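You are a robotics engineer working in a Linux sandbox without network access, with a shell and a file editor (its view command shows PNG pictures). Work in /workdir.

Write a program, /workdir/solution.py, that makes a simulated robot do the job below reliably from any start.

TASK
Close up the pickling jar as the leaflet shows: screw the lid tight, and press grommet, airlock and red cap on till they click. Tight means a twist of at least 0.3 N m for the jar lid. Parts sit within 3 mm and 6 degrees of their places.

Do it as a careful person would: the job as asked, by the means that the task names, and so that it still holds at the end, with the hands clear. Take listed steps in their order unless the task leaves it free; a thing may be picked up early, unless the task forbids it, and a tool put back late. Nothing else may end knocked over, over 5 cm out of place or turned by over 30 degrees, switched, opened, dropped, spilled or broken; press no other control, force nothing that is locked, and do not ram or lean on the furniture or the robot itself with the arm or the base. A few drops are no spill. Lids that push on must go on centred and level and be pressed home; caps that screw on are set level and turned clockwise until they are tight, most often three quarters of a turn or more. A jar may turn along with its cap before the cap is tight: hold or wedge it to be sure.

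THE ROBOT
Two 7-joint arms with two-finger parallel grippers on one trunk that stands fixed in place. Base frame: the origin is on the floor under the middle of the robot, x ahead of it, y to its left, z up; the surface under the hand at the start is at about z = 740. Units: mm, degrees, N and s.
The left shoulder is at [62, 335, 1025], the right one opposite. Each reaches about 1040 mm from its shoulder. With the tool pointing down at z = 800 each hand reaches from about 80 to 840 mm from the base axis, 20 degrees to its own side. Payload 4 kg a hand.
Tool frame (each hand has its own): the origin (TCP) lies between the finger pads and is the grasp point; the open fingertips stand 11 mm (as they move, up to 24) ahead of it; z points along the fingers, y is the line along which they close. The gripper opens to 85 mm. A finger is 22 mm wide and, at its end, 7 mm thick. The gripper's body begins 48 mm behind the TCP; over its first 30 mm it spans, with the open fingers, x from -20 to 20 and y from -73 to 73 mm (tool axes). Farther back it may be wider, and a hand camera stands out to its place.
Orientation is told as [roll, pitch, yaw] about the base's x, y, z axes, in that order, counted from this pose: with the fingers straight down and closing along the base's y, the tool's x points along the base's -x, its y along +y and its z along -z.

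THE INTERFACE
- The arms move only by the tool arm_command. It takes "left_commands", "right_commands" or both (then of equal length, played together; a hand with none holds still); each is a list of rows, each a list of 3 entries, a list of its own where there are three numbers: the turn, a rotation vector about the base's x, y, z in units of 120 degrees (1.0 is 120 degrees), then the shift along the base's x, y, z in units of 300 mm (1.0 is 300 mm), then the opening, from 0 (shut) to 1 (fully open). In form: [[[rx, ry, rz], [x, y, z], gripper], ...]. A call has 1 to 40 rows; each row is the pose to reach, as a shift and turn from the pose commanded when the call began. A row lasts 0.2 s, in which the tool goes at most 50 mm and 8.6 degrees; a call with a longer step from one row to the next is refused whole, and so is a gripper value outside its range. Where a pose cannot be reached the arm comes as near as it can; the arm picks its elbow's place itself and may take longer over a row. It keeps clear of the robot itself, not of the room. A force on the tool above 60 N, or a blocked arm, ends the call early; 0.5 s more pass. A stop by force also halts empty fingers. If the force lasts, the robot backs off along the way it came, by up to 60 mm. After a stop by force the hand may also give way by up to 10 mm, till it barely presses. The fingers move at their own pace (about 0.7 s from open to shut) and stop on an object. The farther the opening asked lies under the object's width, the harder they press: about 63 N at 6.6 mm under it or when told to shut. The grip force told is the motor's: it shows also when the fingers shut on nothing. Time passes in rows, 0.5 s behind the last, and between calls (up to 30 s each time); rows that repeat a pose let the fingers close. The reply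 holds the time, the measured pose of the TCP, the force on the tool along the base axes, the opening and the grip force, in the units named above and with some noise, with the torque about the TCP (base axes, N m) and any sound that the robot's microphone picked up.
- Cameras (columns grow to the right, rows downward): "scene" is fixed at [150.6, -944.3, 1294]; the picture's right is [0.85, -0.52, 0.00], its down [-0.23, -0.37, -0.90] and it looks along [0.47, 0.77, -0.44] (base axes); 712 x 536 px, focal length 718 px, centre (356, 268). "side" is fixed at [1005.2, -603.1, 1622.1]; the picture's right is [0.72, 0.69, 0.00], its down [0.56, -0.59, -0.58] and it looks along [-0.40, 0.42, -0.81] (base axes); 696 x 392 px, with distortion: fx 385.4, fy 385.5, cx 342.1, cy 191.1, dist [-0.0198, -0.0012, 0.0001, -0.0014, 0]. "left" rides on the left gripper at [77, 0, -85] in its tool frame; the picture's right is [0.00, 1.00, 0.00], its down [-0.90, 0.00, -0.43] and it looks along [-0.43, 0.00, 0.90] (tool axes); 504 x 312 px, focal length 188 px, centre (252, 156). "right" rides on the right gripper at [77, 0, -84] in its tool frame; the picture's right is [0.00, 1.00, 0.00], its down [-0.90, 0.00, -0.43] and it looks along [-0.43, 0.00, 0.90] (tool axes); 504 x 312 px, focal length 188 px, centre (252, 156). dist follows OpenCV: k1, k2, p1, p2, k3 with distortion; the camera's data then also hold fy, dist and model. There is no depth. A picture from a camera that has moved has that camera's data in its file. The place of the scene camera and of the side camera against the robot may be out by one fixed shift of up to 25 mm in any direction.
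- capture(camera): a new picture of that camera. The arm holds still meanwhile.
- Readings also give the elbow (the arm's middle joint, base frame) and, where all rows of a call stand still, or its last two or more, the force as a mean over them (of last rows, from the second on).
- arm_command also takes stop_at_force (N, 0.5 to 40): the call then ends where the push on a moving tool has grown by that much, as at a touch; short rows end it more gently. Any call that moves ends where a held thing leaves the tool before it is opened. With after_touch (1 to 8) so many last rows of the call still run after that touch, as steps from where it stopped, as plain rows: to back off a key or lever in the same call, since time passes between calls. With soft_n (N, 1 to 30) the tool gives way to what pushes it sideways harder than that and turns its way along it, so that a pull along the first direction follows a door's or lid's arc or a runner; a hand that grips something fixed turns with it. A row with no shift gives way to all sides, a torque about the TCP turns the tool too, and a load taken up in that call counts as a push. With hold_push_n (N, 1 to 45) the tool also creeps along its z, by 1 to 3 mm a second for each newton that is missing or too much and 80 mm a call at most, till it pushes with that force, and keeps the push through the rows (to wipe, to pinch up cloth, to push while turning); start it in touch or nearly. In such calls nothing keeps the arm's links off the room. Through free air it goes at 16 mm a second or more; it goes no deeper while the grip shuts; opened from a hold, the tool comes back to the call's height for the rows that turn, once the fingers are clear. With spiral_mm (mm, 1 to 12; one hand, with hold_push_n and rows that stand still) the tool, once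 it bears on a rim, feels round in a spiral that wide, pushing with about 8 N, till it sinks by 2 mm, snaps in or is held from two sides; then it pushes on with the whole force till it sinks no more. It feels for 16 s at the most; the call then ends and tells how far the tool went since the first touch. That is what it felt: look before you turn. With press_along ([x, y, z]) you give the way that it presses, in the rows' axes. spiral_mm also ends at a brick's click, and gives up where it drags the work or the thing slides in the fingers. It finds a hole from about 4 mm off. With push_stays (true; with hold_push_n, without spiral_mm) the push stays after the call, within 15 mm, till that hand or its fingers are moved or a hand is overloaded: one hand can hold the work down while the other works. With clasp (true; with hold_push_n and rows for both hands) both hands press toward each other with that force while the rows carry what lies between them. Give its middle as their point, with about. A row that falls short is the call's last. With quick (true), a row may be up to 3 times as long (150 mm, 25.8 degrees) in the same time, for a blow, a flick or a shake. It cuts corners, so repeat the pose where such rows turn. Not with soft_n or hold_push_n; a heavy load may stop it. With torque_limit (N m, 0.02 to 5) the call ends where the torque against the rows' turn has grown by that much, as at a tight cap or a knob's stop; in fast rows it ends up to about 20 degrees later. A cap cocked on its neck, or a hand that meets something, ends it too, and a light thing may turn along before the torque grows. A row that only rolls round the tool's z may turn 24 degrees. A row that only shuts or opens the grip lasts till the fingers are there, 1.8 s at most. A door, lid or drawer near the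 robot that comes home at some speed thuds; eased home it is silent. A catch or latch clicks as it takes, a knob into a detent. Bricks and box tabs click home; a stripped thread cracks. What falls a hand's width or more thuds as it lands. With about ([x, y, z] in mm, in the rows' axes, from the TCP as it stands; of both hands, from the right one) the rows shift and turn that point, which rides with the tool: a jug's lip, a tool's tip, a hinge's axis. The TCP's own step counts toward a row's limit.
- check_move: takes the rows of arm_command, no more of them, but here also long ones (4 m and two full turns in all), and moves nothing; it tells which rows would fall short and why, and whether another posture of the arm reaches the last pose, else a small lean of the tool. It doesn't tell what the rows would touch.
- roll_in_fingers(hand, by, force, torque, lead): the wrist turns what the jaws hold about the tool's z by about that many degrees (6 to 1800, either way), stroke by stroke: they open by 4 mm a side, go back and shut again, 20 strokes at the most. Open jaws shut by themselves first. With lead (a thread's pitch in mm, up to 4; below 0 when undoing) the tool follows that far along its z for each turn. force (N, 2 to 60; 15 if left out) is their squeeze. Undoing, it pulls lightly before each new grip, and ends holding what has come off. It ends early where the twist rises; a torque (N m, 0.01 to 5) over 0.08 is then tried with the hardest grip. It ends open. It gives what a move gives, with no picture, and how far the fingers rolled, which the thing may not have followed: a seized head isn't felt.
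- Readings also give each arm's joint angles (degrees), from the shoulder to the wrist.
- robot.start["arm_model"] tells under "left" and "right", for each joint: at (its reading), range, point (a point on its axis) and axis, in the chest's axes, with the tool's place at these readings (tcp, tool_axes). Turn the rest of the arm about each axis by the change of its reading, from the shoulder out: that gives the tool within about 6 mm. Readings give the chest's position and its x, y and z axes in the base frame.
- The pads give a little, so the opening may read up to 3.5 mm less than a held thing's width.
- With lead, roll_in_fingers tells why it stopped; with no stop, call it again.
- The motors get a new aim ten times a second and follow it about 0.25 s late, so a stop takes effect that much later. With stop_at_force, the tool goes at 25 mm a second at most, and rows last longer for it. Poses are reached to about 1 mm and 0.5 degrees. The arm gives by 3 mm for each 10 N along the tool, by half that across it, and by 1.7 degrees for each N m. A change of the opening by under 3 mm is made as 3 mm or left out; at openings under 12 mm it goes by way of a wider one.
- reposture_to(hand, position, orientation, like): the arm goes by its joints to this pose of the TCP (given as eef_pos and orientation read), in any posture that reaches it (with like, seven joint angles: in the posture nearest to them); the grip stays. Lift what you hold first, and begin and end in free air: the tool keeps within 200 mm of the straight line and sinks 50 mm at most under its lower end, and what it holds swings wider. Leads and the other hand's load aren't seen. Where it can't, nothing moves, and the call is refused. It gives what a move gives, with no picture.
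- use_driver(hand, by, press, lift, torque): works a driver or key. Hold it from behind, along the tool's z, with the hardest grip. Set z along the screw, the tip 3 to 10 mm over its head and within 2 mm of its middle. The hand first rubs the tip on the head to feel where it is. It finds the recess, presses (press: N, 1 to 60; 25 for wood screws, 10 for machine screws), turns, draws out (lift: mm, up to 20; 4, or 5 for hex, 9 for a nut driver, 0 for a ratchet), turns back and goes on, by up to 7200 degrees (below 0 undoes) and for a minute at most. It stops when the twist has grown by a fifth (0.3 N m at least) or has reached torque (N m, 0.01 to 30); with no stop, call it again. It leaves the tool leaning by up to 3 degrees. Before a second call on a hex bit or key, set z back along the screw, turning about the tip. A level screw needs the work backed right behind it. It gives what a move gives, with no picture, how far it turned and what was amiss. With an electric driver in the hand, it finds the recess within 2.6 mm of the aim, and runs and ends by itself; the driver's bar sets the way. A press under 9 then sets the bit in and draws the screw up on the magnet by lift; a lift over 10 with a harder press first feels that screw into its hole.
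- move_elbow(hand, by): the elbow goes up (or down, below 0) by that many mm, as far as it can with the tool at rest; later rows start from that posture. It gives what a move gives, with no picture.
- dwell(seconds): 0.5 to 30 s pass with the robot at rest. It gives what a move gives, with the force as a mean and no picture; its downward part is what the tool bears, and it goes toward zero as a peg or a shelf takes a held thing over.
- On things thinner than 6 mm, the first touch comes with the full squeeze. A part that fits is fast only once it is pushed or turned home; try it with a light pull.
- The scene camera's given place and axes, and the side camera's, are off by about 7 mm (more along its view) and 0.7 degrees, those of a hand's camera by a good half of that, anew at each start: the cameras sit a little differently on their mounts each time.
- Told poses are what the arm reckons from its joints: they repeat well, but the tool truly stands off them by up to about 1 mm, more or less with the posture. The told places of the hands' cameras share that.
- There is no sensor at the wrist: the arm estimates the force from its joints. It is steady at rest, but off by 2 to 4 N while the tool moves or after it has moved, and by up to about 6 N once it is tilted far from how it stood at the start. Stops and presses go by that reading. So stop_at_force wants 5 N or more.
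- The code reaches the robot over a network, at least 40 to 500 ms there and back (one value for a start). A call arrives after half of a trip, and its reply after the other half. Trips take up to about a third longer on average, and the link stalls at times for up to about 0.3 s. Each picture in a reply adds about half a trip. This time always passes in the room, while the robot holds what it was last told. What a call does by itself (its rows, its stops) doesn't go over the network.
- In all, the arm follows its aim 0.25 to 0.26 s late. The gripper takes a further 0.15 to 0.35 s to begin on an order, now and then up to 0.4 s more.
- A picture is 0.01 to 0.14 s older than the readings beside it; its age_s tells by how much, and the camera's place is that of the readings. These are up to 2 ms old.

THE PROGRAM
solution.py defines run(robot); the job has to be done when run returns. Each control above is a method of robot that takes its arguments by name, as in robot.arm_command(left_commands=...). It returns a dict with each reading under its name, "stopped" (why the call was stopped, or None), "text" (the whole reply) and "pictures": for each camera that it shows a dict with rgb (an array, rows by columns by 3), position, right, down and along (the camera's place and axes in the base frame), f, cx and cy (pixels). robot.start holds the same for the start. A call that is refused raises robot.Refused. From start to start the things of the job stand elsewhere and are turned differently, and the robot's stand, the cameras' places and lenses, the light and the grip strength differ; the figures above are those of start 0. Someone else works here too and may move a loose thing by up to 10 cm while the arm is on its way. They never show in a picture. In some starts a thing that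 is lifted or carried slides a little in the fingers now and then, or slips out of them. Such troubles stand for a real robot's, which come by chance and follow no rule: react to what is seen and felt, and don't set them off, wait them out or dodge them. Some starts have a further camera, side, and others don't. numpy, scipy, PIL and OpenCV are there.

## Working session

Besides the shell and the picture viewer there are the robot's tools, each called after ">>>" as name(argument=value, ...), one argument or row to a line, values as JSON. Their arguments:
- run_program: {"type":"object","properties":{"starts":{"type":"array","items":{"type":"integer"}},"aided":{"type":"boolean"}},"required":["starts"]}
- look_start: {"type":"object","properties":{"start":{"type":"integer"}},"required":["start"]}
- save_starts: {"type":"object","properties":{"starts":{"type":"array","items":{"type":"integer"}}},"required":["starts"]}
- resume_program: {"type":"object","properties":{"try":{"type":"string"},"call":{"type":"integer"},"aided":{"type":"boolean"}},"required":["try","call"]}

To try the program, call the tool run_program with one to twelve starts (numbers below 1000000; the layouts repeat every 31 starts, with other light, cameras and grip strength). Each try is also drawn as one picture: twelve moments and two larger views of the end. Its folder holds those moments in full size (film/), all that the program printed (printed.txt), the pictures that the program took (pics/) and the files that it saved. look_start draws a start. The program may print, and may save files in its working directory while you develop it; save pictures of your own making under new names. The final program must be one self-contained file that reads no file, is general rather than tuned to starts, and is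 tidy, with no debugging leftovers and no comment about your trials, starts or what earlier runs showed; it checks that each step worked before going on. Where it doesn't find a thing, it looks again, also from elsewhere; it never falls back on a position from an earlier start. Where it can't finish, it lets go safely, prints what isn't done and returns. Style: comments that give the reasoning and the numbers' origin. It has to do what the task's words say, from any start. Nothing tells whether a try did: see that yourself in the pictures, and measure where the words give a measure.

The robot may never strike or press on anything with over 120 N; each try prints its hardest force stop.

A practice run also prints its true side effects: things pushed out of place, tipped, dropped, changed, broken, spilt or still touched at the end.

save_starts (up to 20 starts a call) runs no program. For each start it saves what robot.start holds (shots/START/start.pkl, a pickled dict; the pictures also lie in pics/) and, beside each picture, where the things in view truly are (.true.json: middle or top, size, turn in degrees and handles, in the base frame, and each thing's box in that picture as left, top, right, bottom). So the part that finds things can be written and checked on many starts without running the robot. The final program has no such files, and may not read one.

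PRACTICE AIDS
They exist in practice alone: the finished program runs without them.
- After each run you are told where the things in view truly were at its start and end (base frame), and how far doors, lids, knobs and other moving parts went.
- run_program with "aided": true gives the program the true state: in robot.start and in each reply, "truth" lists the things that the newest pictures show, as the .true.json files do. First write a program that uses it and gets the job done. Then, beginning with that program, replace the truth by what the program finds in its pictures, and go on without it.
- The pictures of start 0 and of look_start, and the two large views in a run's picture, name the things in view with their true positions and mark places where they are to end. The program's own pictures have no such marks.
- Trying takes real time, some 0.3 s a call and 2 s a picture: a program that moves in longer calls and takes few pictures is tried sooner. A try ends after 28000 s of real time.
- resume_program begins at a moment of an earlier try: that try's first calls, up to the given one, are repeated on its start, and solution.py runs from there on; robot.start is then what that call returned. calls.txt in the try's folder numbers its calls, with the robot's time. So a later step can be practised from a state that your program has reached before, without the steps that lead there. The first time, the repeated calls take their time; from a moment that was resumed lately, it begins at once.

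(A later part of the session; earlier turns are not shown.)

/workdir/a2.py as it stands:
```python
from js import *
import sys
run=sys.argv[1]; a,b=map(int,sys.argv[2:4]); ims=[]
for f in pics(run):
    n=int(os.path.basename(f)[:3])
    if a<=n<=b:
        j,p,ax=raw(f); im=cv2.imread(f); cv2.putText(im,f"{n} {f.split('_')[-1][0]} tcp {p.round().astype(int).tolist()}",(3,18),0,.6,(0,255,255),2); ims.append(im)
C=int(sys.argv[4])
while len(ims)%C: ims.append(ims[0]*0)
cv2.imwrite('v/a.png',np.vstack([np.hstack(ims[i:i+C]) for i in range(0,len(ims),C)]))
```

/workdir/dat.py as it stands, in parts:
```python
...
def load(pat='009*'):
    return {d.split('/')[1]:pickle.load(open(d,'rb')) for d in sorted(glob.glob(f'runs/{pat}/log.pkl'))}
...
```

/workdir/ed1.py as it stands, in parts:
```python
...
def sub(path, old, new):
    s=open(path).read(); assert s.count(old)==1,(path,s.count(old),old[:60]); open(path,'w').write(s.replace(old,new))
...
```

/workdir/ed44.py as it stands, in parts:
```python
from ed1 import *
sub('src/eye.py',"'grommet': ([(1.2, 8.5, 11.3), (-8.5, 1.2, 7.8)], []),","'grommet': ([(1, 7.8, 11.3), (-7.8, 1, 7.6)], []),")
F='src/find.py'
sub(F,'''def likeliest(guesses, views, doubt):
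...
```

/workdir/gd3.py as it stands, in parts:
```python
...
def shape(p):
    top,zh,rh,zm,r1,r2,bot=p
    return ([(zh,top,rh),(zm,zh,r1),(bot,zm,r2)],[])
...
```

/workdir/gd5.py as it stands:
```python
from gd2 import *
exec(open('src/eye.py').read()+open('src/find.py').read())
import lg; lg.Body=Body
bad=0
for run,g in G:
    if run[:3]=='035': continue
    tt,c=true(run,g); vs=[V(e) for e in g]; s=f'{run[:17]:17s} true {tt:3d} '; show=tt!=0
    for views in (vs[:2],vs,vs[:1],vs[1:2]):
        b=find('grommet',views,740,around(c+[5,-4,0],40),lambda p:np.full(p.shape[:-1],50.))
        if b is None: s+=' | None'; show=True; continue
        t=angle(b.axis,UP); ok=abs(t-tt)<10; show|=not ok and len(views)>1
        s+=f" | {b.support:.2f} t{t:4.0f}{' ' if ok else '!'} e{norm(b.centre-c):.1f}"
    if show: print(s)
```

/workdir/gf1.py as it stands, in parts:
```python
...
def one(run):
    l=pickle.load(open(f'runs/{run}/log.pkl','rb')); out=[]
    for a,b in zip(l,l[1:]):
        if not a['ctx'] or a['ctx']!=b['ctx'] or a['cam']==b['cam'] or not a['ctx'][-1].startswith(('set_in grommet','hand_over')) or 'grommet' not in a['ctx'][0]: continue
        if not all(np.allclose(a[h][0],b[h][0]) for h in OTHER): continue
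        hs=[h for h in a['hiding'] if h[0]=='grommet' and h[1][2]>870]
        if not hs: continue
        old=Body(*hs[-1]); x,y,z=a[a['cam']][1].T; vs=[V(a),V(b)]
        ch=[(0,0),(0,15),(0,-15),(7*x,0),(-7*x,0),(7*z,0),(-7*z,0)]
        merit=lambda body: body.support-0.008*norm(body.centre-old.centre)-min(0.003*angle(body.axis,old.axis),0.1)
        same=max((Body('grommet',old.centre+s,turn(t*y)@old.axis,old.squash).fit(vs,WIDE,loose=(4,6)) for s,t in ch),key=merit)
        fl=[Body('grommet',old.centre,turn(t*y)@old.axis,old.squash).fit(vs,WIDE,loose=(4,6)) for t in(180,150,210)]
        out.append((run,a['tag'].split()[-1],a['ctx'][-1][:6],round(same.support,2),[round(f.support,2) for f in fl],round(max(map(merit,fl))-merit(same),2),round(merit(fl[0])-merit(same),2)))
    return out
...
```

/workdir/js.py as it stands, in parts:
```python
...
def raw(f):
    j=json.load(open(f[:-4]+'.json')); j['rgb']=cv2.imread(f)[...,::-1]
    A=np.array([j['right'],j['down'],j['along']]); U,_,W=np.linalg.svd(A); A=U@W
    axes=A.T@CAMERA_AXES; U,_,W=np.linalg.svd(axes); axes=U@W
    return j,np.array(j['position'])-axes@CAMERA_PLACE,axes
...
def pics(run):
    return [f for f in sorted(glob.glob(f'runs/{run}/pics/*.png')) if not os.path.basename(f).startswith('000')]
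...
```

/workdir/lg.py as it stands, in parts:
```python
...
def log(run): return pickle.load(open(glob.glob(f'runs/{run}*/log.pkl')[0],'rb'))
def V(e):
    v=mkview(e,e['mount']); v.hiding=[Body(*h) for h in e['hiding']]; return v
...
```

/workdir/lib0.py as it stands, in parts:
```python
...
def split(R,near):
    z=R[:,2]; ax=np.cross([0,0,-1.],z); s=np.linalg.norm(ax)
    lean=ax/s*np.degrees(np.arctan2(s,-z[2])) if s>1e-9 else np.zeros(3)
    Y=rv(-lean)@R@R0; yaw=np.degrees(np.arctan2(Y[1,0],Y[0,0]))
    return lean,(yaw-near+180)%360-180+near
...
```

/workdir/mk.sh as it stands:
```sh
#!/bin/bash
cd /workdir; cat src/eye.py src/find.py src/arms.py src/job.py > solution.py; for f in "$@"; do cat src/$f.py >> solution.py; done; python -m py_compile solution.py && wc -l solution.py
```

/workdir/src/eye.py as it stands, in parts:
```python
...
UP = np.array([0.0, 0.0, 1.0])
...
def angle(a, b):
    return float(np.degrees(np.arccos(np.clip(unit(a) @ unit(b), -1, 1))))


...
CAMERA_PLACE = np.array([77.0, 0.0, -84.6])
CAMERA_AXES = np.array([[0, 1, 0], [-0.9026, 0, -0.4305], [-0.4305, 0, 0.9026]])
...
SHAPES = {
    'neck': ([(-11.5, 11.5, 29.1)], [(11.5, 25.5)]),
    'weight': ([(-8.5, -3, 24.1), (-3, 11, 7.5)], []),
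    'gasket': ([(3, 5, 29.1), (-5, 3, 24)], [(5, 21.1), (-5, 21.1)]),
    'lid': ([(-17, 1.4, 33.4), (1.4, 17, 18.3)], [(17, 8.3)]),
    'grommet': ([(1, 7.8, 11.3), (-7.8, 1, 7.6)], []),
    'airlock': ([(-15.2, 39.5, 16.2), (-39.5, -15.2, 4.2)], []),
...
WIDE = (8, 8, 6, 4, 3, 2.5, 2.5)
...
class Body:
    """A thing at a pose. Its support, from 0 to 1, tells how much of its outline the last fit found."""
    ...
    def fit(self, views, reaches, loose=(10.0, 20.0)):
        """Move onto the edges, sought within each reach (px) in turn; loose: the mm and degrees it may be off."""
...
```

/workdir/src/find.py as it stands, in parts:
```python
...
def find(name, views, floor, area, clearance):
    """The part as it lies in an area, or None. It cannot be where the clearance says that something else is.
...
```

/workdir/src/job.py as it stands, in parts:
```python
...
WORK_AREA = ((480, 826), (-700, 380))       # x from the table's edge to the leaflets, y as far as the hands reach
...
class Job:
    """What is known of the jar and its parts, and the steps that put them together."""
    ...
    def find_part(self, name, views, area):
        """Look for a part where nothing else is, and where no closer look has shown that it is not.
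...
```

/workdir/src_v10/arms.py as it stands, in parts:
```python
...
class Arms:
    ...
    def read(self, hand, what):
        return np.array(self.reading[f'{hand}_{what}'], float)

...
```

```bash
cd /workdir; cat > gd6.py <<'E'
from lg import *
exec(open('src/eye.py').read()+open('src/find.py').read())
import lg; lg.Body=Body
NEW=SHAPES['grommet']; OLD=([(1.2, 8.5, 11.3), (-8.5, 1.2, 7.8)], [])
res={}
for d in sorted(glob.glob('runs/030*/log.pkl')+glob.glob('runs/022*/log.pkl')):
    l=pickle.load(open(d,'rb'))
    for kind,test in (('hand',lambda e:'set_in grommet' in e['ctx']),('airlock',lambda e:'set_in airlock' in e['ctx']),('inspect',lambda e:any(c.startswith('inspect grommet') for c in e['ctx']))):
        es=[e for e in l if test(e)]
        for a,b in zip(es[::2],es[1::2]):
            h=[x for x in a['hiding'] if x[0]=='grommet']
            if kind=='inspect':
                lid=[x for x in a['hiding'] if x[0]=='lid'][0]; h=[('grommet',lid[1]+17*UP,UP,np.eye(3))]
            if not h: continue
            out=[]
            for sh in (OLD,NEW):
                SHAPES['grommet']=sh; vs=[V(a),V(b)]
                if kind=='inspect':
                    for v in vs: v.hiding=[Body(x.name,x.centre-3*UP) for x in v.hiding]
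                out.append(Body(*h[0]).fit(vs,WIDE,loose=(4,6)) if kind!='airlock' else Body(*h[0]).fit(vs[:1],(4,3,2.5,2.5),loose=(1,.2)))
            o,n=out; res.setdefault(kind,[]).append([o.support,n.support,*(n.centre-o.centre),angle(o.axis,UP),angle(n.axis,UP)])
    vs=[V(e) for e in l if any(c.startswith('survey') for c in e['ctx'])][:4]
    SHAPES['grommet']=NEW; b=find('grommet',vs,740,((480,826),(-700,380)),lambda p:np.full(p.shape[:-1],50.))
    f=[x for x in open(d.replace('log.pkl','dbg.txt')) if 'found grommet' in x]
    print(d.split('/')[1],b and (b.centre.round(0).tolist(),round(angle(b.axis,UP)),round(b.support,2)),f[0].split('grommet')[1].strip() if f else None)
for k,r in res.items():
    r=np.array(r); print(k,len(r),'mean',r.mean(0),'\n   std',r.std(0),'\n   min',r.min(0),'\n   max',r.max(0))
E
time python gd6.py
```

```text
022_start159443 ([688.0, -329.0, 757.0], 16, 0.75) [688.4,-329.4,756.8] tilt 19.1 sup 0.72
022_start335149 ([660.0, -322.0, 756.0], 3, 0.74) [660.3,-322.6,755.2] tilt 4.0 sup 0.70
022_start377660 ([631.0, -221.0, 758.0], 3, 0.73) [631.4,-221.3,758.0] tilt 6.7 sup 0.69
022_start407259 ([550.0, -443.0, 749.0], 0, 0.75) [550.3,-442.8,748.9] tilt 2.6 sup 0.72
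022_start550546 ([525.0, -231.0, 746.0], 3, 0.73) [524.4,-231.1,745.7] tilt 5.8 sup 0.67
022_start55256 ([746.0, -306.0, 748.0], 2, 0.6) [745.5,-305.7,747.7] tilt 4.5 sup 0.60
022_start667412 ([689.0, -393.0, 756.0], 3, 0.77) [689.1,-392.9,755.7] tilt 1.2 sup 0.71
022_start780479 ([638.0, -548.0, 747.0], 178, 0.76) [637.9,-546.3,748.8] tilt 163.4 sup 0.73
022_start79778 ([757.0, 27.0, 756.0], 17, 0.61) [757.0,27.3,755.5] tilt 13.2 sup 0.56
022_start840457 ([771.0, -486.0, 747.0], 12, 0.66) [770.9,-486.2,746.1] tilt 16.4 sup 0.65
030_start156748 ([552.0, -442.0, 747.0], 2, 0.68) [551.1,-443.0,746.4] tilt 9.9 sup 0.64
030_start203116 ([539.0, -348.0, 750.0], 24, 0.63) [541.6,-346.3,756.3] tilt 149.2 sup 0.61
030_start458392 ([689.0, -357.0, 755.0], 4, 0.74) [688.6,-357.9,754.6] tilt 8.7 sup 0.71
030_start469673 ([638.0, -547.0, 749.0], 169, 0.73) [638.4,-546.6,749.7] tilt 160.5 sup 0.72
030_start476531 ([683.0, -585.0, 868.0], 54, 0.5) [545.2,-316.8,749.8] tilt 70.8 sup 0.42
030_start502594 ([533.0, -398.0, 749.0], 1, 0.71) [532.8,-397.7,748.8] tilt 1.4 sup 0.67
030_start594308 ([744.0, -479.0, 748.0], 2, 0.78) [744.1,-479.8,746.7] tilt 8.3 sup 0.76
030_start599809 ([724.0, -209.0, 749.0], 176, 0.58) [724.3,-209.1,748.5] tilt 174.3 sup 0.55
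030_start719113 ([632.0, -326.0, 756.0], 15, 0.62) [632.1,-326.1,755.3] tilt 15.3 sup 0.59
030_start746638 ([643.0, -464.0, 756.0], 0, 0.8) [642.8,-464.3,754.5] tilt 6.0 sup 0.77
030_start880101 ([697.0, -399.0, 755.0], 14, 0.62) [696.9,-399.6,754.4] tilt 15.8 sup 0.59
030_start901085 ([659.0, -322.0, 756.0], 6, 0.77) [659.4,-322.3,755.9] tilt 8.2 sup 0.74
inspect 21 mean [ 0.72  0.73  0.04 -0.04  0.5   0.96  0.91] 
   std [0.06 0.05 0.04 0.08 0.04 0.49 0.6 ] 
   min [ 0.59  0.63 -0.05 -0.12  0.46  0.23  0.15] 
   max [0.82 0.83 0.13 0.16 0.6  2.11 2.36]
real	1m14.429s
user	1m13.296s
sys	0m1.040s
```

```bash
cd /workdir; python - <<'E'
from ed1 import *
sub('src/eye.py',"'grommet': ([(1, 7.8, 11.3), (-7.8, 1, 7.6)], []),","'grommet': ([(1.5, 8.3, 11.3), (-7.3, 1.5, 7.6)], []),")
s=open('gd6.py').read()
s=s.replace("'set_in grommet' in e['ctx']","any(c.startswith('set_in grommet') for c in e['ctx'])").replace("'set_in airlock' in e['ctx']","any(c.startswith('set_in airlock') for c in e['ctx'])")
s=s.replace("    vs=[V(e) for e in l if any","    if '476531' not in d and '43616' not in d: continue\n    vs=[V(e) for e in l if any")
s=s.replace("b=find('grommet',vs,740,((480,826),(-700,380)),lambda p:np.full(p.shape[:-1],50.))","job=Job(type('R',(),dict(start={}))); job.rim=np.array([700,-150,855.]); b=job.find_part('grommet',vs,WORK_AREA)")
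open('gd6.py','w').write(s)
E
(python gd6.py > v/gd6.txt &) ; python gd5.py | grep -E '!|None' ; cat v/gd6.txt
```

```text
037_start3152     true  90  | 0.63 t  89  e1.0 | 0.64 t  90  e1.0 | 0.61 t  18! e3.7 | 0.78 t  88  e1.8
037_start3154     true  90  | 0.68 t  90  e0.6 | 0.64 t  91  e0.7 | 0.66 t  20! e5.9 | 0.73 t  88  e3.5
030_start476531 ([546.0, -317.0, 750.0], 75, 0.41) [545.2,-316.8,749.8] tilt 70.8 sup 0.42
hand 42 mean [ 0.66  0.66 -0.32 -0.16 -0.99  2.3   2.91] 
   std [0.07 0.07 0.14 0.13 0.13 1.26 1.09] 
   min [ 0.47  0.46 -0.7  -0.45 -1.28  0.38  0.72] 
   max [ 0.76  0.79  0.02  0.18 -0.64  6.42  5.51]
airlock 44 mean [ 0.16  0.16  0.01 -0.    0.01  0.    0.  ] 
   std [0.32 0.32 0.02 0.01 0.02 0.   0.  ] 
   min [ 0.    0.   -0.01 -0.04  0.    0.    0.  ] 
   max [0.87 0.87 0.09 0.04 0.07 0.01 0.01]
inspect 21 mean [ 0.72  0.73  0.04 -0.04  0.01  0.96  0.89] 
   std [0.06 0.05 0.04 0.08 0.04 0.49 0.62] 
   min [ 0.59  0.62 -0.04 -0.11 -0.03  0.23  0.1 ] 
   max [0.82 0.83 0.13 0.17 0.11 2.11 2.41]
```

```bash
cd /workdir; ./mk.sh; cp solution.py final_v11.py; rm -rf src_v11; cp -r src src_v11; awk 'length>120' solution.py | head; python -m pyflakes solution.py 2>&1 | head; python -c "print([s%31 for s in [38446,403238,510632,285316,312137,837108,759862,622462,933650,674468,88442,79378]])"; ls runs | grep -E 'start(38446|403238|510632|285316|312137|837108|759862|622462|933650|674468|88442|79378)$'
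```

```text
1764 solution.py
python3.13: No module named pyflakes
[6, 21, 0, 23, 29, 15, 21, 13, 23, 1, 30, 18]
```

>>> run_program(
  starts=[38446,403238,510632,285316,312137,837108,759862,622462,933650,674468,88442,79378],
)

```text
start 38446: the program ran to its end; ended at 599 s after 293 calls; force stops 0; side effects: none; picture: runs/038_start38446/film.png
truly, at the start (base frame, mm): glass weight middle [631.0, 16.0, 759.0], turned 115.0 degrees; jar gasket middle [745.0, 264.0, 745.0], turned 54.0 degrees; float cup middle [771.0, -226.0, 756.0], turned -96.0 degrees; jar lid middle [563.0, -108.0, 757.0], turned -114.0 degrees; grommet middle [634.0, -326.0, 756.0], turned 29.0 degrees; airlock middle [697.0, -460.0, 757.0], turned 22.0 degrees; airlock cap middle [576.0, -358.0, 754.0], turned -119.0 degrees; lid board middle [657.0, 117.0, 744.0], turned -99.0 degrees; airlock board middle [629.0, -331.0, 757.0], turned -79.0 degrees; pickling jar middle [700.0, -100.0, 797.0], turned -90.0 degrees; spout middle [576.0, -625.0, 801.0], turned -90.0 degrees
truly, at the end (base frame, mm): glass weight middle [699.0, -100.0, 843.0], turned 108.0 degrees; jar gasket middle [700.0, -100.0, 854.0], turned 35.0 degrees; float cup middle [699.0, -101.0, 914.0], turned -129.0 degrees; jar lid middle [700.0, -100.0, 860.0], turned -126.0 degrees; grommet middle [700.0, -100.0, 877.0], turned 58.0 degrees; airlock middle [700.0, -100.0, 901.0], turned -157.0 degrees; airlock cap middle [700.0, -100.0, 938.0], turned -90.0 degrees; spout middle [576.0, -625.0, 801.0], turned -90.0 degrees; airlock board middle [626.0, -323.0, 757.0], turned -77.0 degrees; inlet elbow middle [589.0, -685.0, 766.0], turned -90.0 degrees; carbon cartridge middle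 [685.0, -595.0, 785.0], turned -90.0 degrees; fittings board middle [595.0, -710.0, 751.0], turned -90.0 degrees; drain stopper middle [595.0, -740.0, 762.0], turned -90.0 degrees; mineral cartridge middle [695.0, -665.0, 785.0], turned -90.0 degrees
The jar is closed up.

start 403238: the program ran to its end; ended at 648 s after 307 calls; force stops 0; side effects: none; picture: runs/038_start403238/film.png
truly, at the start (base frame, mm): glass weight middle [575.0, -200.0, 751.0], turned -176.0 degrees; jar gasket middle [665.0, 268.0, 753.0], turned -12.0 degrees; float cup middle [730.0, -11.0, 750.0], turned 124.0 degrees; jar lid middle [600.0, 30.0, 761.0], turned 110.0 degrees; grommet middle [726.0, -209.0, 748.0], turned -42.0 degrees; airlock middle [523.0, -307.0, 757.0], turned 158.0 degrees; airlock cap middle [636.0, -470.0, 753.0], turned -125.0 degrees; pickling jar middle [700.0, -100.0, 797.0], turned -90.0 degrees; lid board middle [693.0, 166.0, 744.0], turned -86.0 degrees; spout middle [576.0, -625.0, 801.0], turned -90.0 degrees
truly, at the end (base frame, mm): glass weight middle [699.0, -100.0, 843.0], turned -167.0 degrees; jar gasket middle [700.0, -101.0, 854.0], turned -36.0 degrees; float cup middle [701.0, -100.0, 914.0], turned 62.0 degrees; jar lid middle [700.0, -100.0, 860.0], turned 95.0 degrees; grommet middle [700.0, -100.0, 877.0], turned 119.0 degrees; airlock middle [700.0, -100.0, 901.0], turned -151.0 degrees; airlock cap middle [700.0, -100.0, 938.0], turned -81.0 degrees; spout middle [576.0, -625.0, 801.0], turned -90.0 degrees; inlet elbow middle [589.0, -685.0, 766.0], turned -90.0 degrees; carbon cartridge middle [685.0, -595.0, 785.0], turned -90.0 degrees; airlock board middle [699.0, -377.0, 757.0],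 turned -93.0 degrees; fittings board middle [595.0, -710.0, 751.0], turned -90.0 degrees; drain stopper middle [595.0, -740.0, 762.0], turned -90.0 degrees; mineral cartridge middle [695.0, -665.0, 785.0], turned -90.0 degrees
grommet: it has to be laid on its side first
The jar is closed up.

start 510632: the program ran to its end; ended at 537 s after 278 calls; force stops 0; side effects: none; picture: runs/038_start510632/film.png
truly, at the start (base frame, mm): glass weight middle [558.0, 132.0, 757.0], turned -83.0 degrees; jar gasket middle [604.0, 23.0, 753.0], turned -100.0 degrees; float cup middle [790.0, -284.0, 756.0], turned -157.0 degrees; jar lid middle [541.0, -130.0, 757.0], turned 109.0 degrees; grommet middle [686.0, -464.0, 756.0], turned 171.0 degrees; airlock middle [750.0, -572.0, 757.0], turned -16.0 degrees; airlock cap middle [594.0, -320.0, 746.0], turned -34.0 degrees; airlock board middle [649.0, -482.0, 757.0], turned -70.0 degrees; pickling jar middle [700.0, -200.0, 797.0], turned -90.0 degrees; spout middle [576.0, -725.0, 801.0], turned -90.0 degrees
truly, at the end (base frame, mm): glass weight middle [700.0, -201.0, 843.0], turned -100.0 degrees; jar gasket middle [700.0, -200.0, 854.0], turned -102.0 degrees; float cup middle [701.0, -201.0, 914.0], turned -175.0 degrees; jar lid middle [700.0, -200.0, 860.0], turned 94.0 degrees; grommet middle [700.0, -200.0, 877.0], turned -150.0 degrees; airlock middle [700.0, -200.0, 901.0], turned 174.0 degrees; airlock cap middle [700.0, -200.0, 938.0], turned -6.0 degrees; airlock board middle [643.0, -473.0, 757.0], turned -65.0 degrees; spout middle [576.0, -725.0, 801.0], turned -90.0 degrees; pickling jar middle [700.0, -200.0, 797.0], turned -94.0 degrees; carbon cartridge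 middle [685.0, -695.0, 785.0], turned -90.0 degrees
The jar is closed up.

start 285316: the program ran to its end; ended at 577 s after 292 calls; force stops 0; side effects: none; picture: runs/038_start285316/film.png
truly, at the start (base frame, mm): glass weight middle [625.0, 193.0, 751.0], turned 14.0 degrees; jar gasket middle [795.0, -100.0, 745.0], turned -123.0 degrees; float cup middle [601.0, -184.0, 756.0], turned -147.0 degrees; jar lid middle [592.0, -33.0, 764.0], turned -76.0 degrees; grommet middle [639.0, -548.0, 748.0], turned 138.0 degrees; airlock middle [547.0, -301.0, 757.0], turned -168.0 degrees; airlock cap middle [746.0, -576.0, 746.0], turned 39.0 degrees; lid board middle [681.0, 46.0, 744.0], turned -77.0 degrees; pickling jar middle [700.0, -200.0, 797.0], turned -90.0 degrees; spout middle [576.0, -725.0, 801.0], turned -90.0 degrees
truly, at the end (base frame, mm): glass weight middle [700.0, -202.0, 843.0], turned -6.0 degrees; jar gasket middle [699.0, -200.0, 854.0], turned -119.0 degrees; float cup middle [699.0, -201.0, 914.0], turned -148.0 degrees; jar lid middle [700.0, -200.0, 860.0], turned -102.0 degrees; grommet middle [700.0, -200.0, 877.0], turned -62.0 degrees; airlock middle [700.0, -200.0, 901.0], turned -152.0 degrees; airlock cap middle [700.0, -200.0, 938.0], turned 82.0 degrees; airlock board middle [684.0, -414.0, 757.0], turned -94.0 degrees; spout middle [576.0, -725.0, 801.0], turned -90.0 degrees; pickling jar middle [700.0, -200.0, 797.0], turned -94.0 degrees; carbon cartridge middle [685.0, -695.0, 785.0], turned -90.0 degrees
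grommet: it has to be laid on its side first
The jar is closed up.

start 312137: the program ran to its end; ended at 669 s after 375 calls; force stops 0; side effects: none; picture: runs/038_start312137/film.png
truly, at the start (base frame, mm): glass weight middle [596.0, -27.0, 756.0], turned -155.0 degrees; jar gasket middle [593.0, -201.0, 745.0], turned 142.0 degrees; float cup middle [687.0, -368.0, 764.0], turned -112.0 degrees; jar lid middle [663.0, 105.0, 765.0], turned 173.0 degrees; grommet middle [619.0, -396.0, 756.0], turned 44.0 degrees; airlock middle [522.0, -226.0, 757.0], turned 127.0 degrees; airlock cap middle [685.0, -499.0, 754.0], turned 32.0 degrees; spout middle [576.0, -675.0, 801.0], turned -90.0 degrees; airlock board middle [706.0, -408.0, 757.0], turned -83.0 degrees; carbon cartridge middle [685.0, -645.0, 785.0], turned -90.0 degrees; inlet elbow middle [589.0, -735.0, 766.0], turned -90.0 degrees; lid board middle [666.0, 87.0, 744.0], turned -100.0 degrees; pickling jar middle [700.0, -150.0, 797.0], turned -90.0 degrees
truly, at the end (base frame, mm): glass weight middle [700.0, -150.0, 843.0], turned -146.0 degrees; jar gasket middle [700.0, -149.0, 854.0], turned 164.0 degrees; float cup middle [700.0, -150.0, 914.0], turned -83.0 degrees; jar lid middle [700.0, -150.0, 860.0], turned 81.0 degrees; grommet middle [700.0, -150.0, 877.0], turned 71.0 degrees; airlock middle [700.0, -150.0, 901.0], turned 126.0 degrees; airlock cap middle [700.0, -150.0, 938.0], turned 75.0 degrees; spout middle [576.0, -675.0, 801.0], turned -90.0 degrees; airlock board middle [706.0, -408.0, 757.0], turned -83.0 degrees; carbon cartridge middle [685.0, -645.0, 785.0], turned -90.0 degrees; inlet elbow middle [589.0, -735.0, 766.0], turned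 -90.0 degrees; fittings board middle [595.0, -760.0, 751.0], turned -90.0 degrees
airlock: it does not go in
The jar is closed up.

start 837108: the program ran to its end; ended at 525 s after 286 calls; force stops 0; side effects: none; picture: runs/038_start837108/film.png
truly, at the start (base frame, mm): glass weight middle [632.0, 4.0, 756.0], turned -117.0 degrees; jar gasket middle [626.0, 239.0, 753.0], turned 41.0 degrees; float cup middle [636.0, -260.0, 764.0], turned -111.0 degrees; jar lid middle [587.0, -99.0, 757.0], turned 167.0 degrees; grommet middle [759.0, 28.0, 756.0], turned 143.0 degrees; airlock middle [731.0, -440.0, 765.0], turned 179.0 degrees; airlock cap middle [733.0, -231.0, 751.0], turned 135.0 degrees; airlock board middle [716.0, -343.0, 757.0], turned -91.0 degrees; spout middle [576.0, -625.0, 801.0], turned -90.0 degrees; pickling jar middle [700.0, -100.0, 797.0], turned -90.0 degrees; lid board middle [670.0, 130.0, 744.0], turned -90.0 degrees
truly, at the end (base frame, mm): glass weight middle [700.0, -99.0, 843.0], turned -92.0 degrees; jar gasket middle [700.0, -100.0, 854.0], turned 24.0 degrees; float cup middle [700.0, -101.0, 914.0], turned -79.0 degrees; jar lid middle [700.0, -100.0, 860.0], turned 159.0 degrees; grommet middle [700.0, -100.0, 877.0], turned 136.0 degrees; airlock middle [700.0, -100.0, 901.0], turned -152.0 degrees; airlock cap middle [700.0, -100.0, 938.0], turned 50.0 degrees; spout middle [576.0, -625.0, 801.0], turned -90.0 degrees; inlet elbow middle [589.0, -685.0, 766.0], turned -90.0 degrees; carbon cartridge middle [685.0, -595.0, 785.0], turned -90.0 degrees; fittings board middle [595.0, -710.0, 751.0], turned -90.0 degrees; airlock board middle [718.0, -341.0, 757.0], turned -90.0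 degrees; drain stopper middle [595.0, -740.0, 762.0], turned -90.0 degrees; mineral cartridge middle [695.0, -665.0, 785.0], turned -90.0 degrees
red cap: it moved while the hand was on its way
The jar is closed up.

start 759862: the program ran to its end; ended at 723 s after 376 calls; force stops 0; side effects: none; picture: runs/038_start759862/film.png
truly, at the start (base frame, mm): glass weight middle [575.0, -200.0, 751.0], turned -176.0 degrees; jar gasket middle [665.0, 268.0, 753.0], turned -12.0 degrees; float cup middle [730.0, -10.0, 750.0], turned 124.0 degrees; jar lid middle [600.0, 30.0, 761.0], turned 110.0 degrees; grommet middle [726.0, -209.0, 748.0], turned -42.0 degrees; airlock middle [524.0, -307.0, 757.0], turned 158.0 degrees; airlock cap middle [636.0, -470.0, 753.0], turned -125.0 degrees; spout middle [576.0, -625.0, 801.0], turned -90.0 degrees; airlock board middle [699.0, -377.0, 757.0], turned -93.0 degrees; carbon cartridge middle [685.0, -595.0, 785.0], turned -90.0 degrees; inlet elbow middle [589.0, -685.0, 766.0], turned -90.0 degrees
truly, at the end (base frame, mm): glass weight middle [700.0, -99.0, 843.0], turned -166.0 degrees; jar gasket middle [700.0, -100.0, 854.0], turned -37.0 degrees; float cup middle [699.0, -100.0, 914.0], turned 62.0 degrees; jar lid middle [700.0, -100.0, 860.0], turned 98.0 degrees; grommet middle [700.0, -100.0, 877.0], turned 118.0 degrees; airlock middle [700.0, -100.0, 901.0], turned -154.0 degrees; airlock cap middle [700.0, -100.0, 938.0], turned -82.0 degrees; spout middle [576.0, -625.0, 801.0], turned -90.0 degrees; inlet elbow middle [589.0, -685.0, 766.0], turned -90.0 degrees; carbon cartridge middle [685.0, -595.0, 785.0], turned -90.0 degrees; airlock board middle [699.0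, -377.0, 757.0], turned -93.0 degrees; fittings board middle [595.0, -710.0, 751.0], turned -90.0 degrees; drain stopper middle [595.0, -740.0, 762.0], turned -90.0 degrees; mineral cartridge middle [695.0, -665.0, 785.0], turned -90.0 degrees
grommet: it has to be laid on its side first
The jar is closed up.

start 622462: the program ran to its end; ended at 570 s after 289 calls; force stops 0; side effects: none; picture: runs/038_start622462/film.png
truly, at the start (base frame, mm): glass weight middle [607.0, 153.0, 759.0], turned 143.0 degrees; jar gasket middle [795.0, 51.0, 752.0], turned 135.0 degrees; float cup middle [776.0, -198.0, 756.0], turned -108.0 degrees; jar lid middle [582.0, -72.0, 757.0], turned -36.0 degrees; grommet middle [689.0, -392.0, 756.0], turned -35.0 degrees; airlock middle [581.0, -434.0, 757.0], turned -74.0 degrees; airlock cap middle [541.0, -258.0, 746.0], turned -81.0 degrees; airlock board middle [697.0, -362.0, 757.0], turned -91.0 degrees; pickling jar middle [700.0, -100.0, 797.0], turned -90.0 degrees; spout middle [576.0, -625.0, 801.0], turned -90.0 degrees
truly, at the end (base frame, mm): glass weight middle [699.0, -99.0, 843.0], turned 123.0 degrees; jar gasket middle [700.0, -100.0, 854.0], turned 137.0 degrees; float cup middle [700.0, -100.0, 914.0], turned -143.0 degrees; jar lid middle [700.0, -100.0, 860.0], turned -51.0 degrees; grommet middle [700.0, -100.0, 877.0], turned -8.0 degrees; airlock middle [700.0, -100.0, 901.0], turned -166.0 degrees; airlock cap middle [700.0, -100.0, 938.0], turned -68.0 degrees; spout middle [576.0, -625.0, 801.0], turned -90.0 degrees; inlet elbow middle [589.0, -685.0, 766.0], turned -90.0 degrees; carbon cartridge middle [685.0, -595.0, 785.0], turned -90.0 degrees; airlock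 board middle [697.0, -362.0, 757.0], turned -91.0 degrees; fittings board middle [595.0, -710.0, 751.0], turned -90.0 degrees; drain stopper middle [595.0, -740.0, 762.0], turned -90.0 degrees; mineral cartridge middle [695.0, -665.0, 785.0], turned -90.0 degrees
The jar is closed up.

start 933650: the program ran to its end; ended at 563 s after 297 calls; force stops 0; side effects: none; picture: runs/038_start933650/film.png
truly, at the start (base frame, mm): glass weight middle [626.0, 193.0, 751.0], turned 14.0 degrees; jar gasket middle [795.0, -100.0, 745.0], turned -123.0 degrees; float cup middle [601.0, -184.0, 756.0], turned -147.0 degrees; jar lid middle [592.0, -33.0, 764.0], turned -76.0 degrees; grommet middle [639.0, -548.0, 748.0], turned 138.0 degrees; airlock middle [547.0, -301.0, 757.0], turned -168.0 degrees; airlock cap middle [746.0, -576.0, 746.0], turned 39.0 degrees; lid board middle [681.0, 45.0, 744.0], turned -77.0 degrees; pickling jar middle [700.0, -200.0, 797.0], turned -90.0 degrees; spout middle [576.0, -725.0, 801.0], turned -90.0 degrees
truly, at the end (base frame, mm): glass weight middle [700.0, -200.0, 843.0], turned -7.0 degrees; jar gasket middle [700.0, -200.0, 854.0], turned -116.0 degrees; float cup middle [700.0, -201.0, 914.0], turned -149.0 degrees; jar lid middle [700.0, -200.0, 860.0], turned -95.0 degrees; grommet middle [700.0, -200.0, 877.0], turned -61.0 degrees; airlock middle [700.0, -200.0, 901.0], turned -151.0 degrees; airlock cap middle [700.0, -200.0, 938.0], turned 82.0 degrees; airlock board middle [684.0, -414.0, 757.0], turned -94.0 degrees; spout middle [576.0, -725.0, 801.0], turned -90.0 degrees; pickling jar middle [700.0, -200.0, 797.0], turned -94.0 degrees; carbon cartridge middle [685.0,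 -695.0, 785.0], turned -90.0 degrees
grommet: it has to be laid on its side first
The jar is closed up.

start 674468: the program ran to its end; ended at 536 s after 289 calls; force stops 0; side effects: none; picture: runs/038_start674468/film.png
truly, at the start (base frame, mm): glass weight middle [532.0, 157.0, 751.0], turned -56.0 degrees; jar gasket middle [541.0, -40.0, 745.0], turned -4.0 degrees; float cup middle [568.0, -144.0, 756.0], turned 54.0 degrees; jar lid middle [759.0, -6.0, 761.0], turned 98.0 degrees; grommet middle [592.0, -481.0, 748.0], turned 172.0 degrees; airlock middle [779.0, -408.0, 760.0], turned -52.0 degrees; airlock cap middle [574.0, -340.0, 752.0], turned 149.0 degrees; pickling jar middle [700.0, -100.0, 797.0], turned -90.0 degrees; lid board middle [670.0, 130.0, 744.0], turned -90.0 degrees; airlock board middle [670.0, -330.0, 757.0], turned -90.0 degrees; pickling jar leaflet middle [913.0, 121.0, 873.0], turned -89.0 degrees; spout middle [576.0, -625.0, 801.0], turned -90.0 degrees
truly, at the end (base frame, mm): glass weight middle [700.0, -101.0, 843.0], turned -77.0 degrees; jar gasket middle [701.0, -101.0, 854.0], turned -9.0 degrees; float cup middle [700.0, -100.0, 914.0], turned 64.0 degrees; jar lid middle [700.0, -100.0, 860.0], turned 98.0 degrees; grommet middle [700.0, -100.0, 877.0], turned -151.0 degrees; airlock middle [700.0, -100.0, 901.0], turned 159.0 degrees; airlock cap middle [700.0, -100.0, 938.0], turned 174.0 degrees; spout middle [576.0, -625.0, 801.0], turned -90.0 degrees; airlock board middle [674.0, -335.0, 757.0], turned -90.0 degrees; inlet elbow middle [589.0, -685.0, 766.0], turned -90.0 degrees; carbon cartridge middle [685.0, -595.0, 785.0], turned -90.0 degrees; fittings board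 middle [595.0, -710.0, 751.0], turned -90.0 degrees; drain stopper middle [595.0, -740.0, 762.0], turned -90.0 degrees; mineral cartridge middle [695.0, -665.0, 785.0], turned -90.0 degrees
The jar is closed up.

start 88442: the program ran to its end; ended at 663 s after 330 calls; force stops 0; side effects: none; picture: runs/038_start88442/film.png
truly, at the start (base frame, mm): glass weight middle [586.0, -197.0, 751.0], turned -20.0 degrees; jar gasket middle [666.0, 107.0, 753.0], turned 165.0 degrees; float cup middle [536.0, -339.0, 750.0], turned -98.0 degrees; jar lid middle [573.0, -109.0, 757.0], turned -166.0 degrees; grommet middle [547.0, -317.0, 750.0], turned 48.0 degrees; airlock middle [753.0, -244.0, 757.0], turned -93.0 degrees; airlock cap middle [612.0, -413.0, 754.0], turned 142.0 degrees; spout middle [576.0, -675.0, 801.0], turned -90.0 degrees; carbon cartridge middle [685.0, -645.0, 785.0], turned -90.0 degrees; inlet elbow middle [589.0, -735.0, 766.0], turned -90.0 degrees; airlock board middle [635.0, -401.0, 757.0], turned -97.0 degrees; mineral cartridge middle [695.0, -715.0, 785.0], turned -90.0 degrees; fittings board middle [595.0, -760.0, 751.0], turned -90.0 degrees; drain stopper middle [595.0, -790.0, 762.0], turned -90.0 degrees; lid board middle [676.0, 56.0, 744.0], turned -90.0 degrees; pickling jar middle [700.0, -150.0, 797.0], turned -90.0 degrees
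truly, at the end (base frame, mm): glass weight middle [700.0, -150.0, 843.0], turned -10.0 degrees; jar gasket middle [700.0, -151.0, 854.0], turned 158.0 degrees; float cup middle [700.0, -151.0, 914.0], turned 53.0 degrees; jar lid middle [700.0, -150.0, 860.0], turned -177.0 degrees; grommet middle [700.0, -150.0, 877.0], turned -116.0 degrees; airlock middle [700.0, -150.0, 901.0], turned -122.0 degrees; airlock cap middle [700.0, -150.0, 938.0], turned -176.0 degrees; airlock board middle [636.0, -401.0, 757.0], turned -98.0 degrees; spout middle [576.0, -675.0, 801.0], turned -90.0 degrees; carbon cartridge middle [685.0, -645.0, 785.0], turned -90.0 degrees; inlet elbow middle [589.0, -735.0, 766.0], turned -90.0 degrees; fittings board middle [595.0, -760.0, 751.0], turned -90.0 degrees
gasket: it moved while the hand was on its way
grommet: the float cup had to be moved first
The jar is closed up.

start 79378: the program ran to its end; ended at 633 s after 313 calls; force stops 0; side effects: none; picture: runs/038_start79378/film.png
truly, at the start (base frame, mm): glass weight middle [559.0, -128.0, 751.0], turned -14.0 degrees; jar gasket middle [630.0, 18.0, 750.0], turned -8.0 degrees; float cup middle [733.0, -461.0, 756.0], turned -27.0 degrees; jar lid middle [557.0, 270.0, 762.0], turned -90.0 degrees; grommet middle [631.0, -221.0, 756.0], turned 164.0 degrees; airlock middle [812.0, -344.0, 757.0], turned 6.0 degrees; airlock cap middle [784.0, -198.0, 746.0], turned -103.0 degrees; airlock board middle [607.0, -320.0, 757.0], turned -90.0 degrees; spout middle [576.0, -625.0, 801.0], turned -90.0 degrees; lid board middle [635.0, 139.0, 744.0], turned -92.0 degrees; carbon cartridge middle [685.0, -595.0, 785.0], turned -90.0 degrees;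 inlet elbow middle [589.0, -685.0, 766.0], turned -90.0 degrees; pickling jar middle [700.0, -100.0, 797.0], turned -90.0 degrees; mineral cartridge middle [695.0, -665.0, 785.0], turned -90.0 degrees; fittings board middle [595.0, -710.0, 751.0], turned -90.0 degrees; drain stopper middle [595.0, -740.0, 762.0], turned -90.0 degrees
truly, at the end (base frame, mm): glass weight middle [699.0, -99.0, 843.0], turned -16.0 degrees; jar gasket middle [700.0, -100.0, 854.0], turned -3.0 degrees; float cup middle [700.0, -101.0, 914.0], turned 20.0 degrees; jar lid middle [700.0, -100.0, 860.0], turned -148.0 degrees; grommet middle [700.0, -100.0, 877.0], turned 173.0 degrees; airlock middle [700.0, -100.0, 901.0], turned -113.0 degrees; airlock cap middle [700.0, -100.0, 938.0], turned -119.0 degrees; spout middle [576.0, -625.0, 801.0], turned -90.0 degrees; airlock board middle [607.0, -320.0, 757.0], turned -90.0 degrees; inlet elbow middle [589.0, -685.0, 766.0], turned -90.0 degrees; carbon cartridge middle [685.0, -595.0, 785.0], turned -90.0 degrees; fittings board middle [595.0, -710.0, 751.0], turned -90.0 degrees; drain stopper middle [595.0, -740.0, 762.0], turned -90.0 degrees; mineral cartridge middle [695.0, -665.0, 785.0], turned -90.0 degrees
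glass weight: the fingers closed to 0 mm without it
The jar is closed up.
```

```bash
cd /workdir; python - <<'E'
from js import *
for run in ('038_start312137','038_start759862'):
    print(run)
    s=''
    for f in pics(run):
        j,p,a=raw(f); n=int(os.path.basename(f)[:3])
        if n>160: s+=f"{n}{f.split('_')[-1][0]}{p.round().astype(int).tolist()} ".replace(', ',',')
    print(s)
E
```

```text
038_start312137
169r[702,-151,920] 170l[647,-57,850] 176r[542,-518,837] 178r[571,-260,837] 181r[608,-396,830] 188r[658,-173,934] 189l[646,-58,849] 191r[699,-151,921] 192l[646,-58,849] 199r[694,-154,955] 200l[646,-57,849] 218l[582,-96,839] 220l[369,-185,827] 223l[496,-226,818] 230l[652,-113,961] 231r[647,-244,893] 233l[688,-141,945] 234r[647,-244,893] 240l[653,-114,959] 241r[647,-244,893] 244l[688,-141,944] 245r[647,-244,893] 251l[653,-114,960] 252r[647,-244,893] 254l[689,-141,944] 255r[647,-244,893] 263l[653,-115,959] 264r[647,-244,893] 266l[689,-140,945] 267r[647,-244,893] 273l[654,-114,959] 274r[647,-244,893] 276l[688,-140,944] 277r[647,-244,893] 285l[654,-114,959] 286r[647,-244,893] 288l[689,-140,945] 289r[647,-244,893] 305l[652,249,848] 307l[560,7,849] 311l[670,105,829] 317l[652,-114,956] 318r[647,-243,893] 320l[688,-140,939] 321r[647,-243,893] 328l[649,-111,928] 329r[647,-243,893] 351r[631,-234,906] 353r[619,-494,846] 357r[676,-367,845] 363r[659,-172,1012] 364l[646,-56,902] 366r[700,-152,997] 367l[646,-56,902] 377r[699,-151,996] 378l[646,-58,876] 380r[700,-150,995] 383r[659,-358,836] 385r[592,-609,897] 388r[676,-495,822] 395r[659,-173,989] 396l[646,-58,879] 398r[698,-152,974] 399l[646,-57,879] 406r[693,-154,1010] 407l[646,-57,879] 
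038_start759862
208r[701,-100,923] 209l[645,-9,851] 213r[691,-349,833] 215r[643,-93,893] 218r[702,-253,806] 231r[550,-340,835] 233r[483,-90,835] 236r[586,-222,817] 243r[646,-130,924] 244l[647,-7,851] 246r[686,-108,909] 247l[646,-7,850] 253r[646,-129,920] 254l[646,-7,850] 270r[455,-182,839] 272r[470,-441,839] 275r[546,-284,818] 282r[648,-129,965] 283l[646,-8,894] 285r[688,-107,949] 286l[646,-7,893] 293r[649,-128,964] 294l[646,-8,894] 296r[689,-106,947] 297l[646,-7,893] 305r[649,-128,962] 306l[646,-7,894] 308r[689,-106,948] 309l[646,-7,893] 316r[649,-129,963] 317l[646,-8,894] 319r[691,-105,949] 320l[646,-7,893] 326r[654,-124,953] 327l[646,-8,894] 345r[583,-83,881] 347r[618,79,834] 349r[583,-82,881] 352r[724,6,818] 358r[643,-132,992] 359l[647,-8,903] 362r[685,-109,980] 363l[647,-8,903] 372r[698,-101,994] 373l[647,-7,875] 375r[699,-101,996] 383r[698,-102,996] 386r[607,-330,838] 388r[549,-582,898] 391r[627,-467,822] 398r[660,-122,990] 399l[646,-7,880] 401r[699,-101,975] 402l[646,-7,880] 408r[692,-105,1011] 409l[646,-7,880] 
```

View /workdir/runs/038_start312137/film.png

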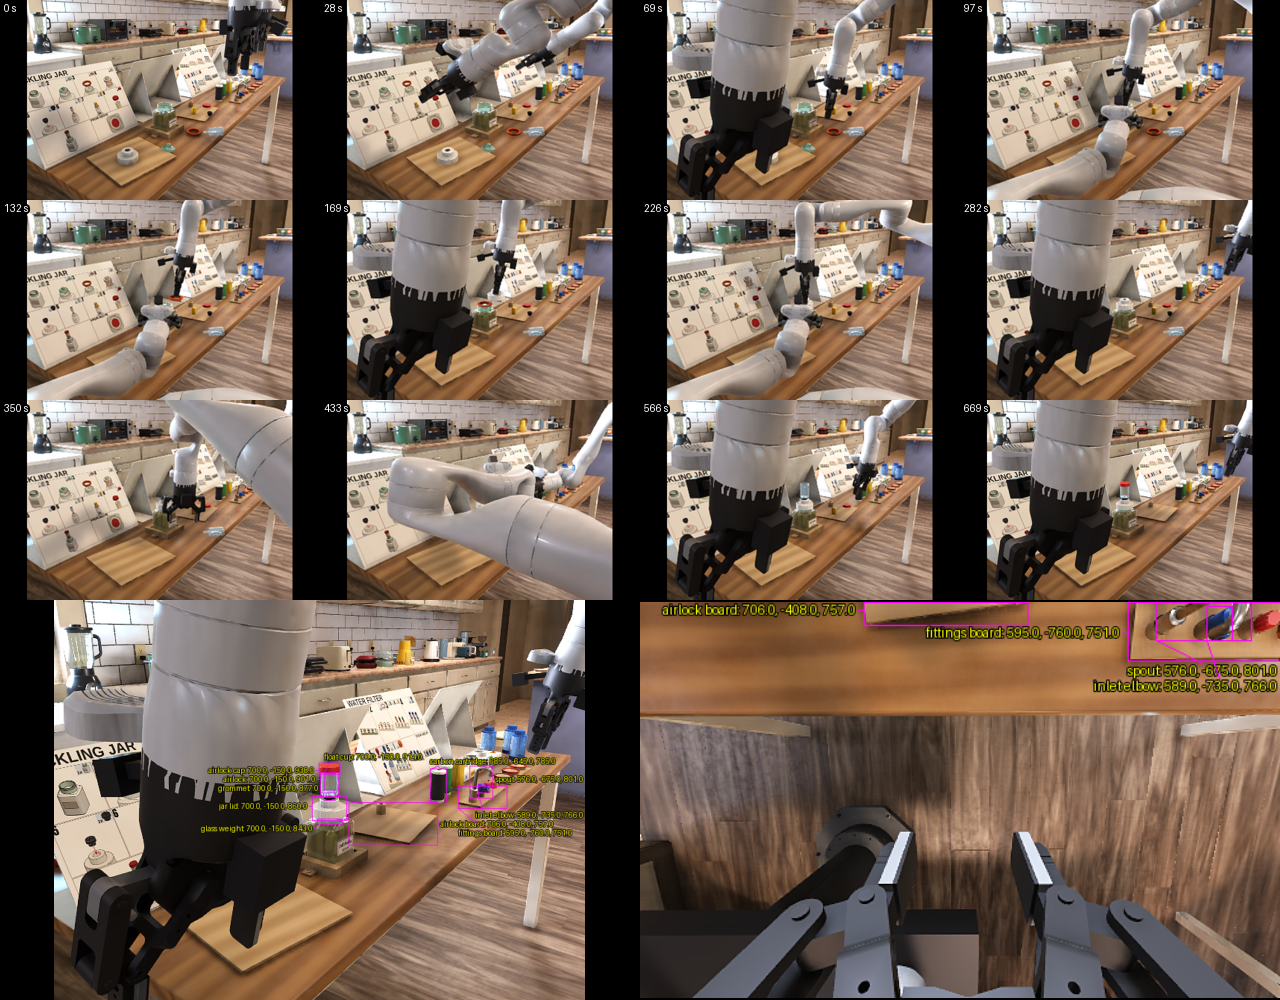

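```bash
cd /workdir; cat > ac1.py <<'E'
from js import *
for b in ('026','027','030','031','036','038'):
    s=''
    for d in sorted(glob.glob(f'runs/{b}_*')):
        run=d.split('/')[1]; n=0; prev=None
        for f in pics(run):
            j=json.load(open(f[:-4]+'.json')); j['rgb']=None
            A=np.array([j['right'],j['down'],j['along']]); axes=A.T@CAMERA_AXES; p=np.array(j['position'])-axes@CAMERA_PLACE
            if prev is not None and 886<p[2]<900 and abs(angle(axes[:,2],-UP)-85)<3 and abs(p[0]-647)<4 and prev[0]<670: n+=1
            prev=p
        s+=f"{run.split('start')[1]}:{n-1} "
    print(b,s)
E
python ac1.py; python a2.py 038_start312137 230 245 4
```

```text
026 115647:1 244324:2 349983:4 389383:1 398685:1 636180:1 65180:1 677482:1 70282:1 708415:1 848852:1 93598:1 
027 150583:2 217403:1 511644:1 531169:1 554437:1 596933:1 622510:-1 666211:1 71606:1 827385:1 921830:1 923881:1 
030 156748:2 203116:1 458392:1 469673:1 476531:-1 502594:1 594308:-1 599809:1 719113:1 746638:1 880101:1 901085:1 
031 250190:1 313874:1 325540:1 378124:5 449120:-1 463948:1 483624:1 551001:1 563871:1 683453:1 790460:1 918596:1 
036 165091:1 175204:-1 234024:1 336034:1 425576:1 516047:1 548132:-1 599977:1 669487:1 72218:1 861704:1 863608:2 
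038 285316:1 312137:7 38446:1 403238:1 510632:1 622462:1 674468:1 759862:4 79378:1 837108:1 88442:1 933650:1 
```

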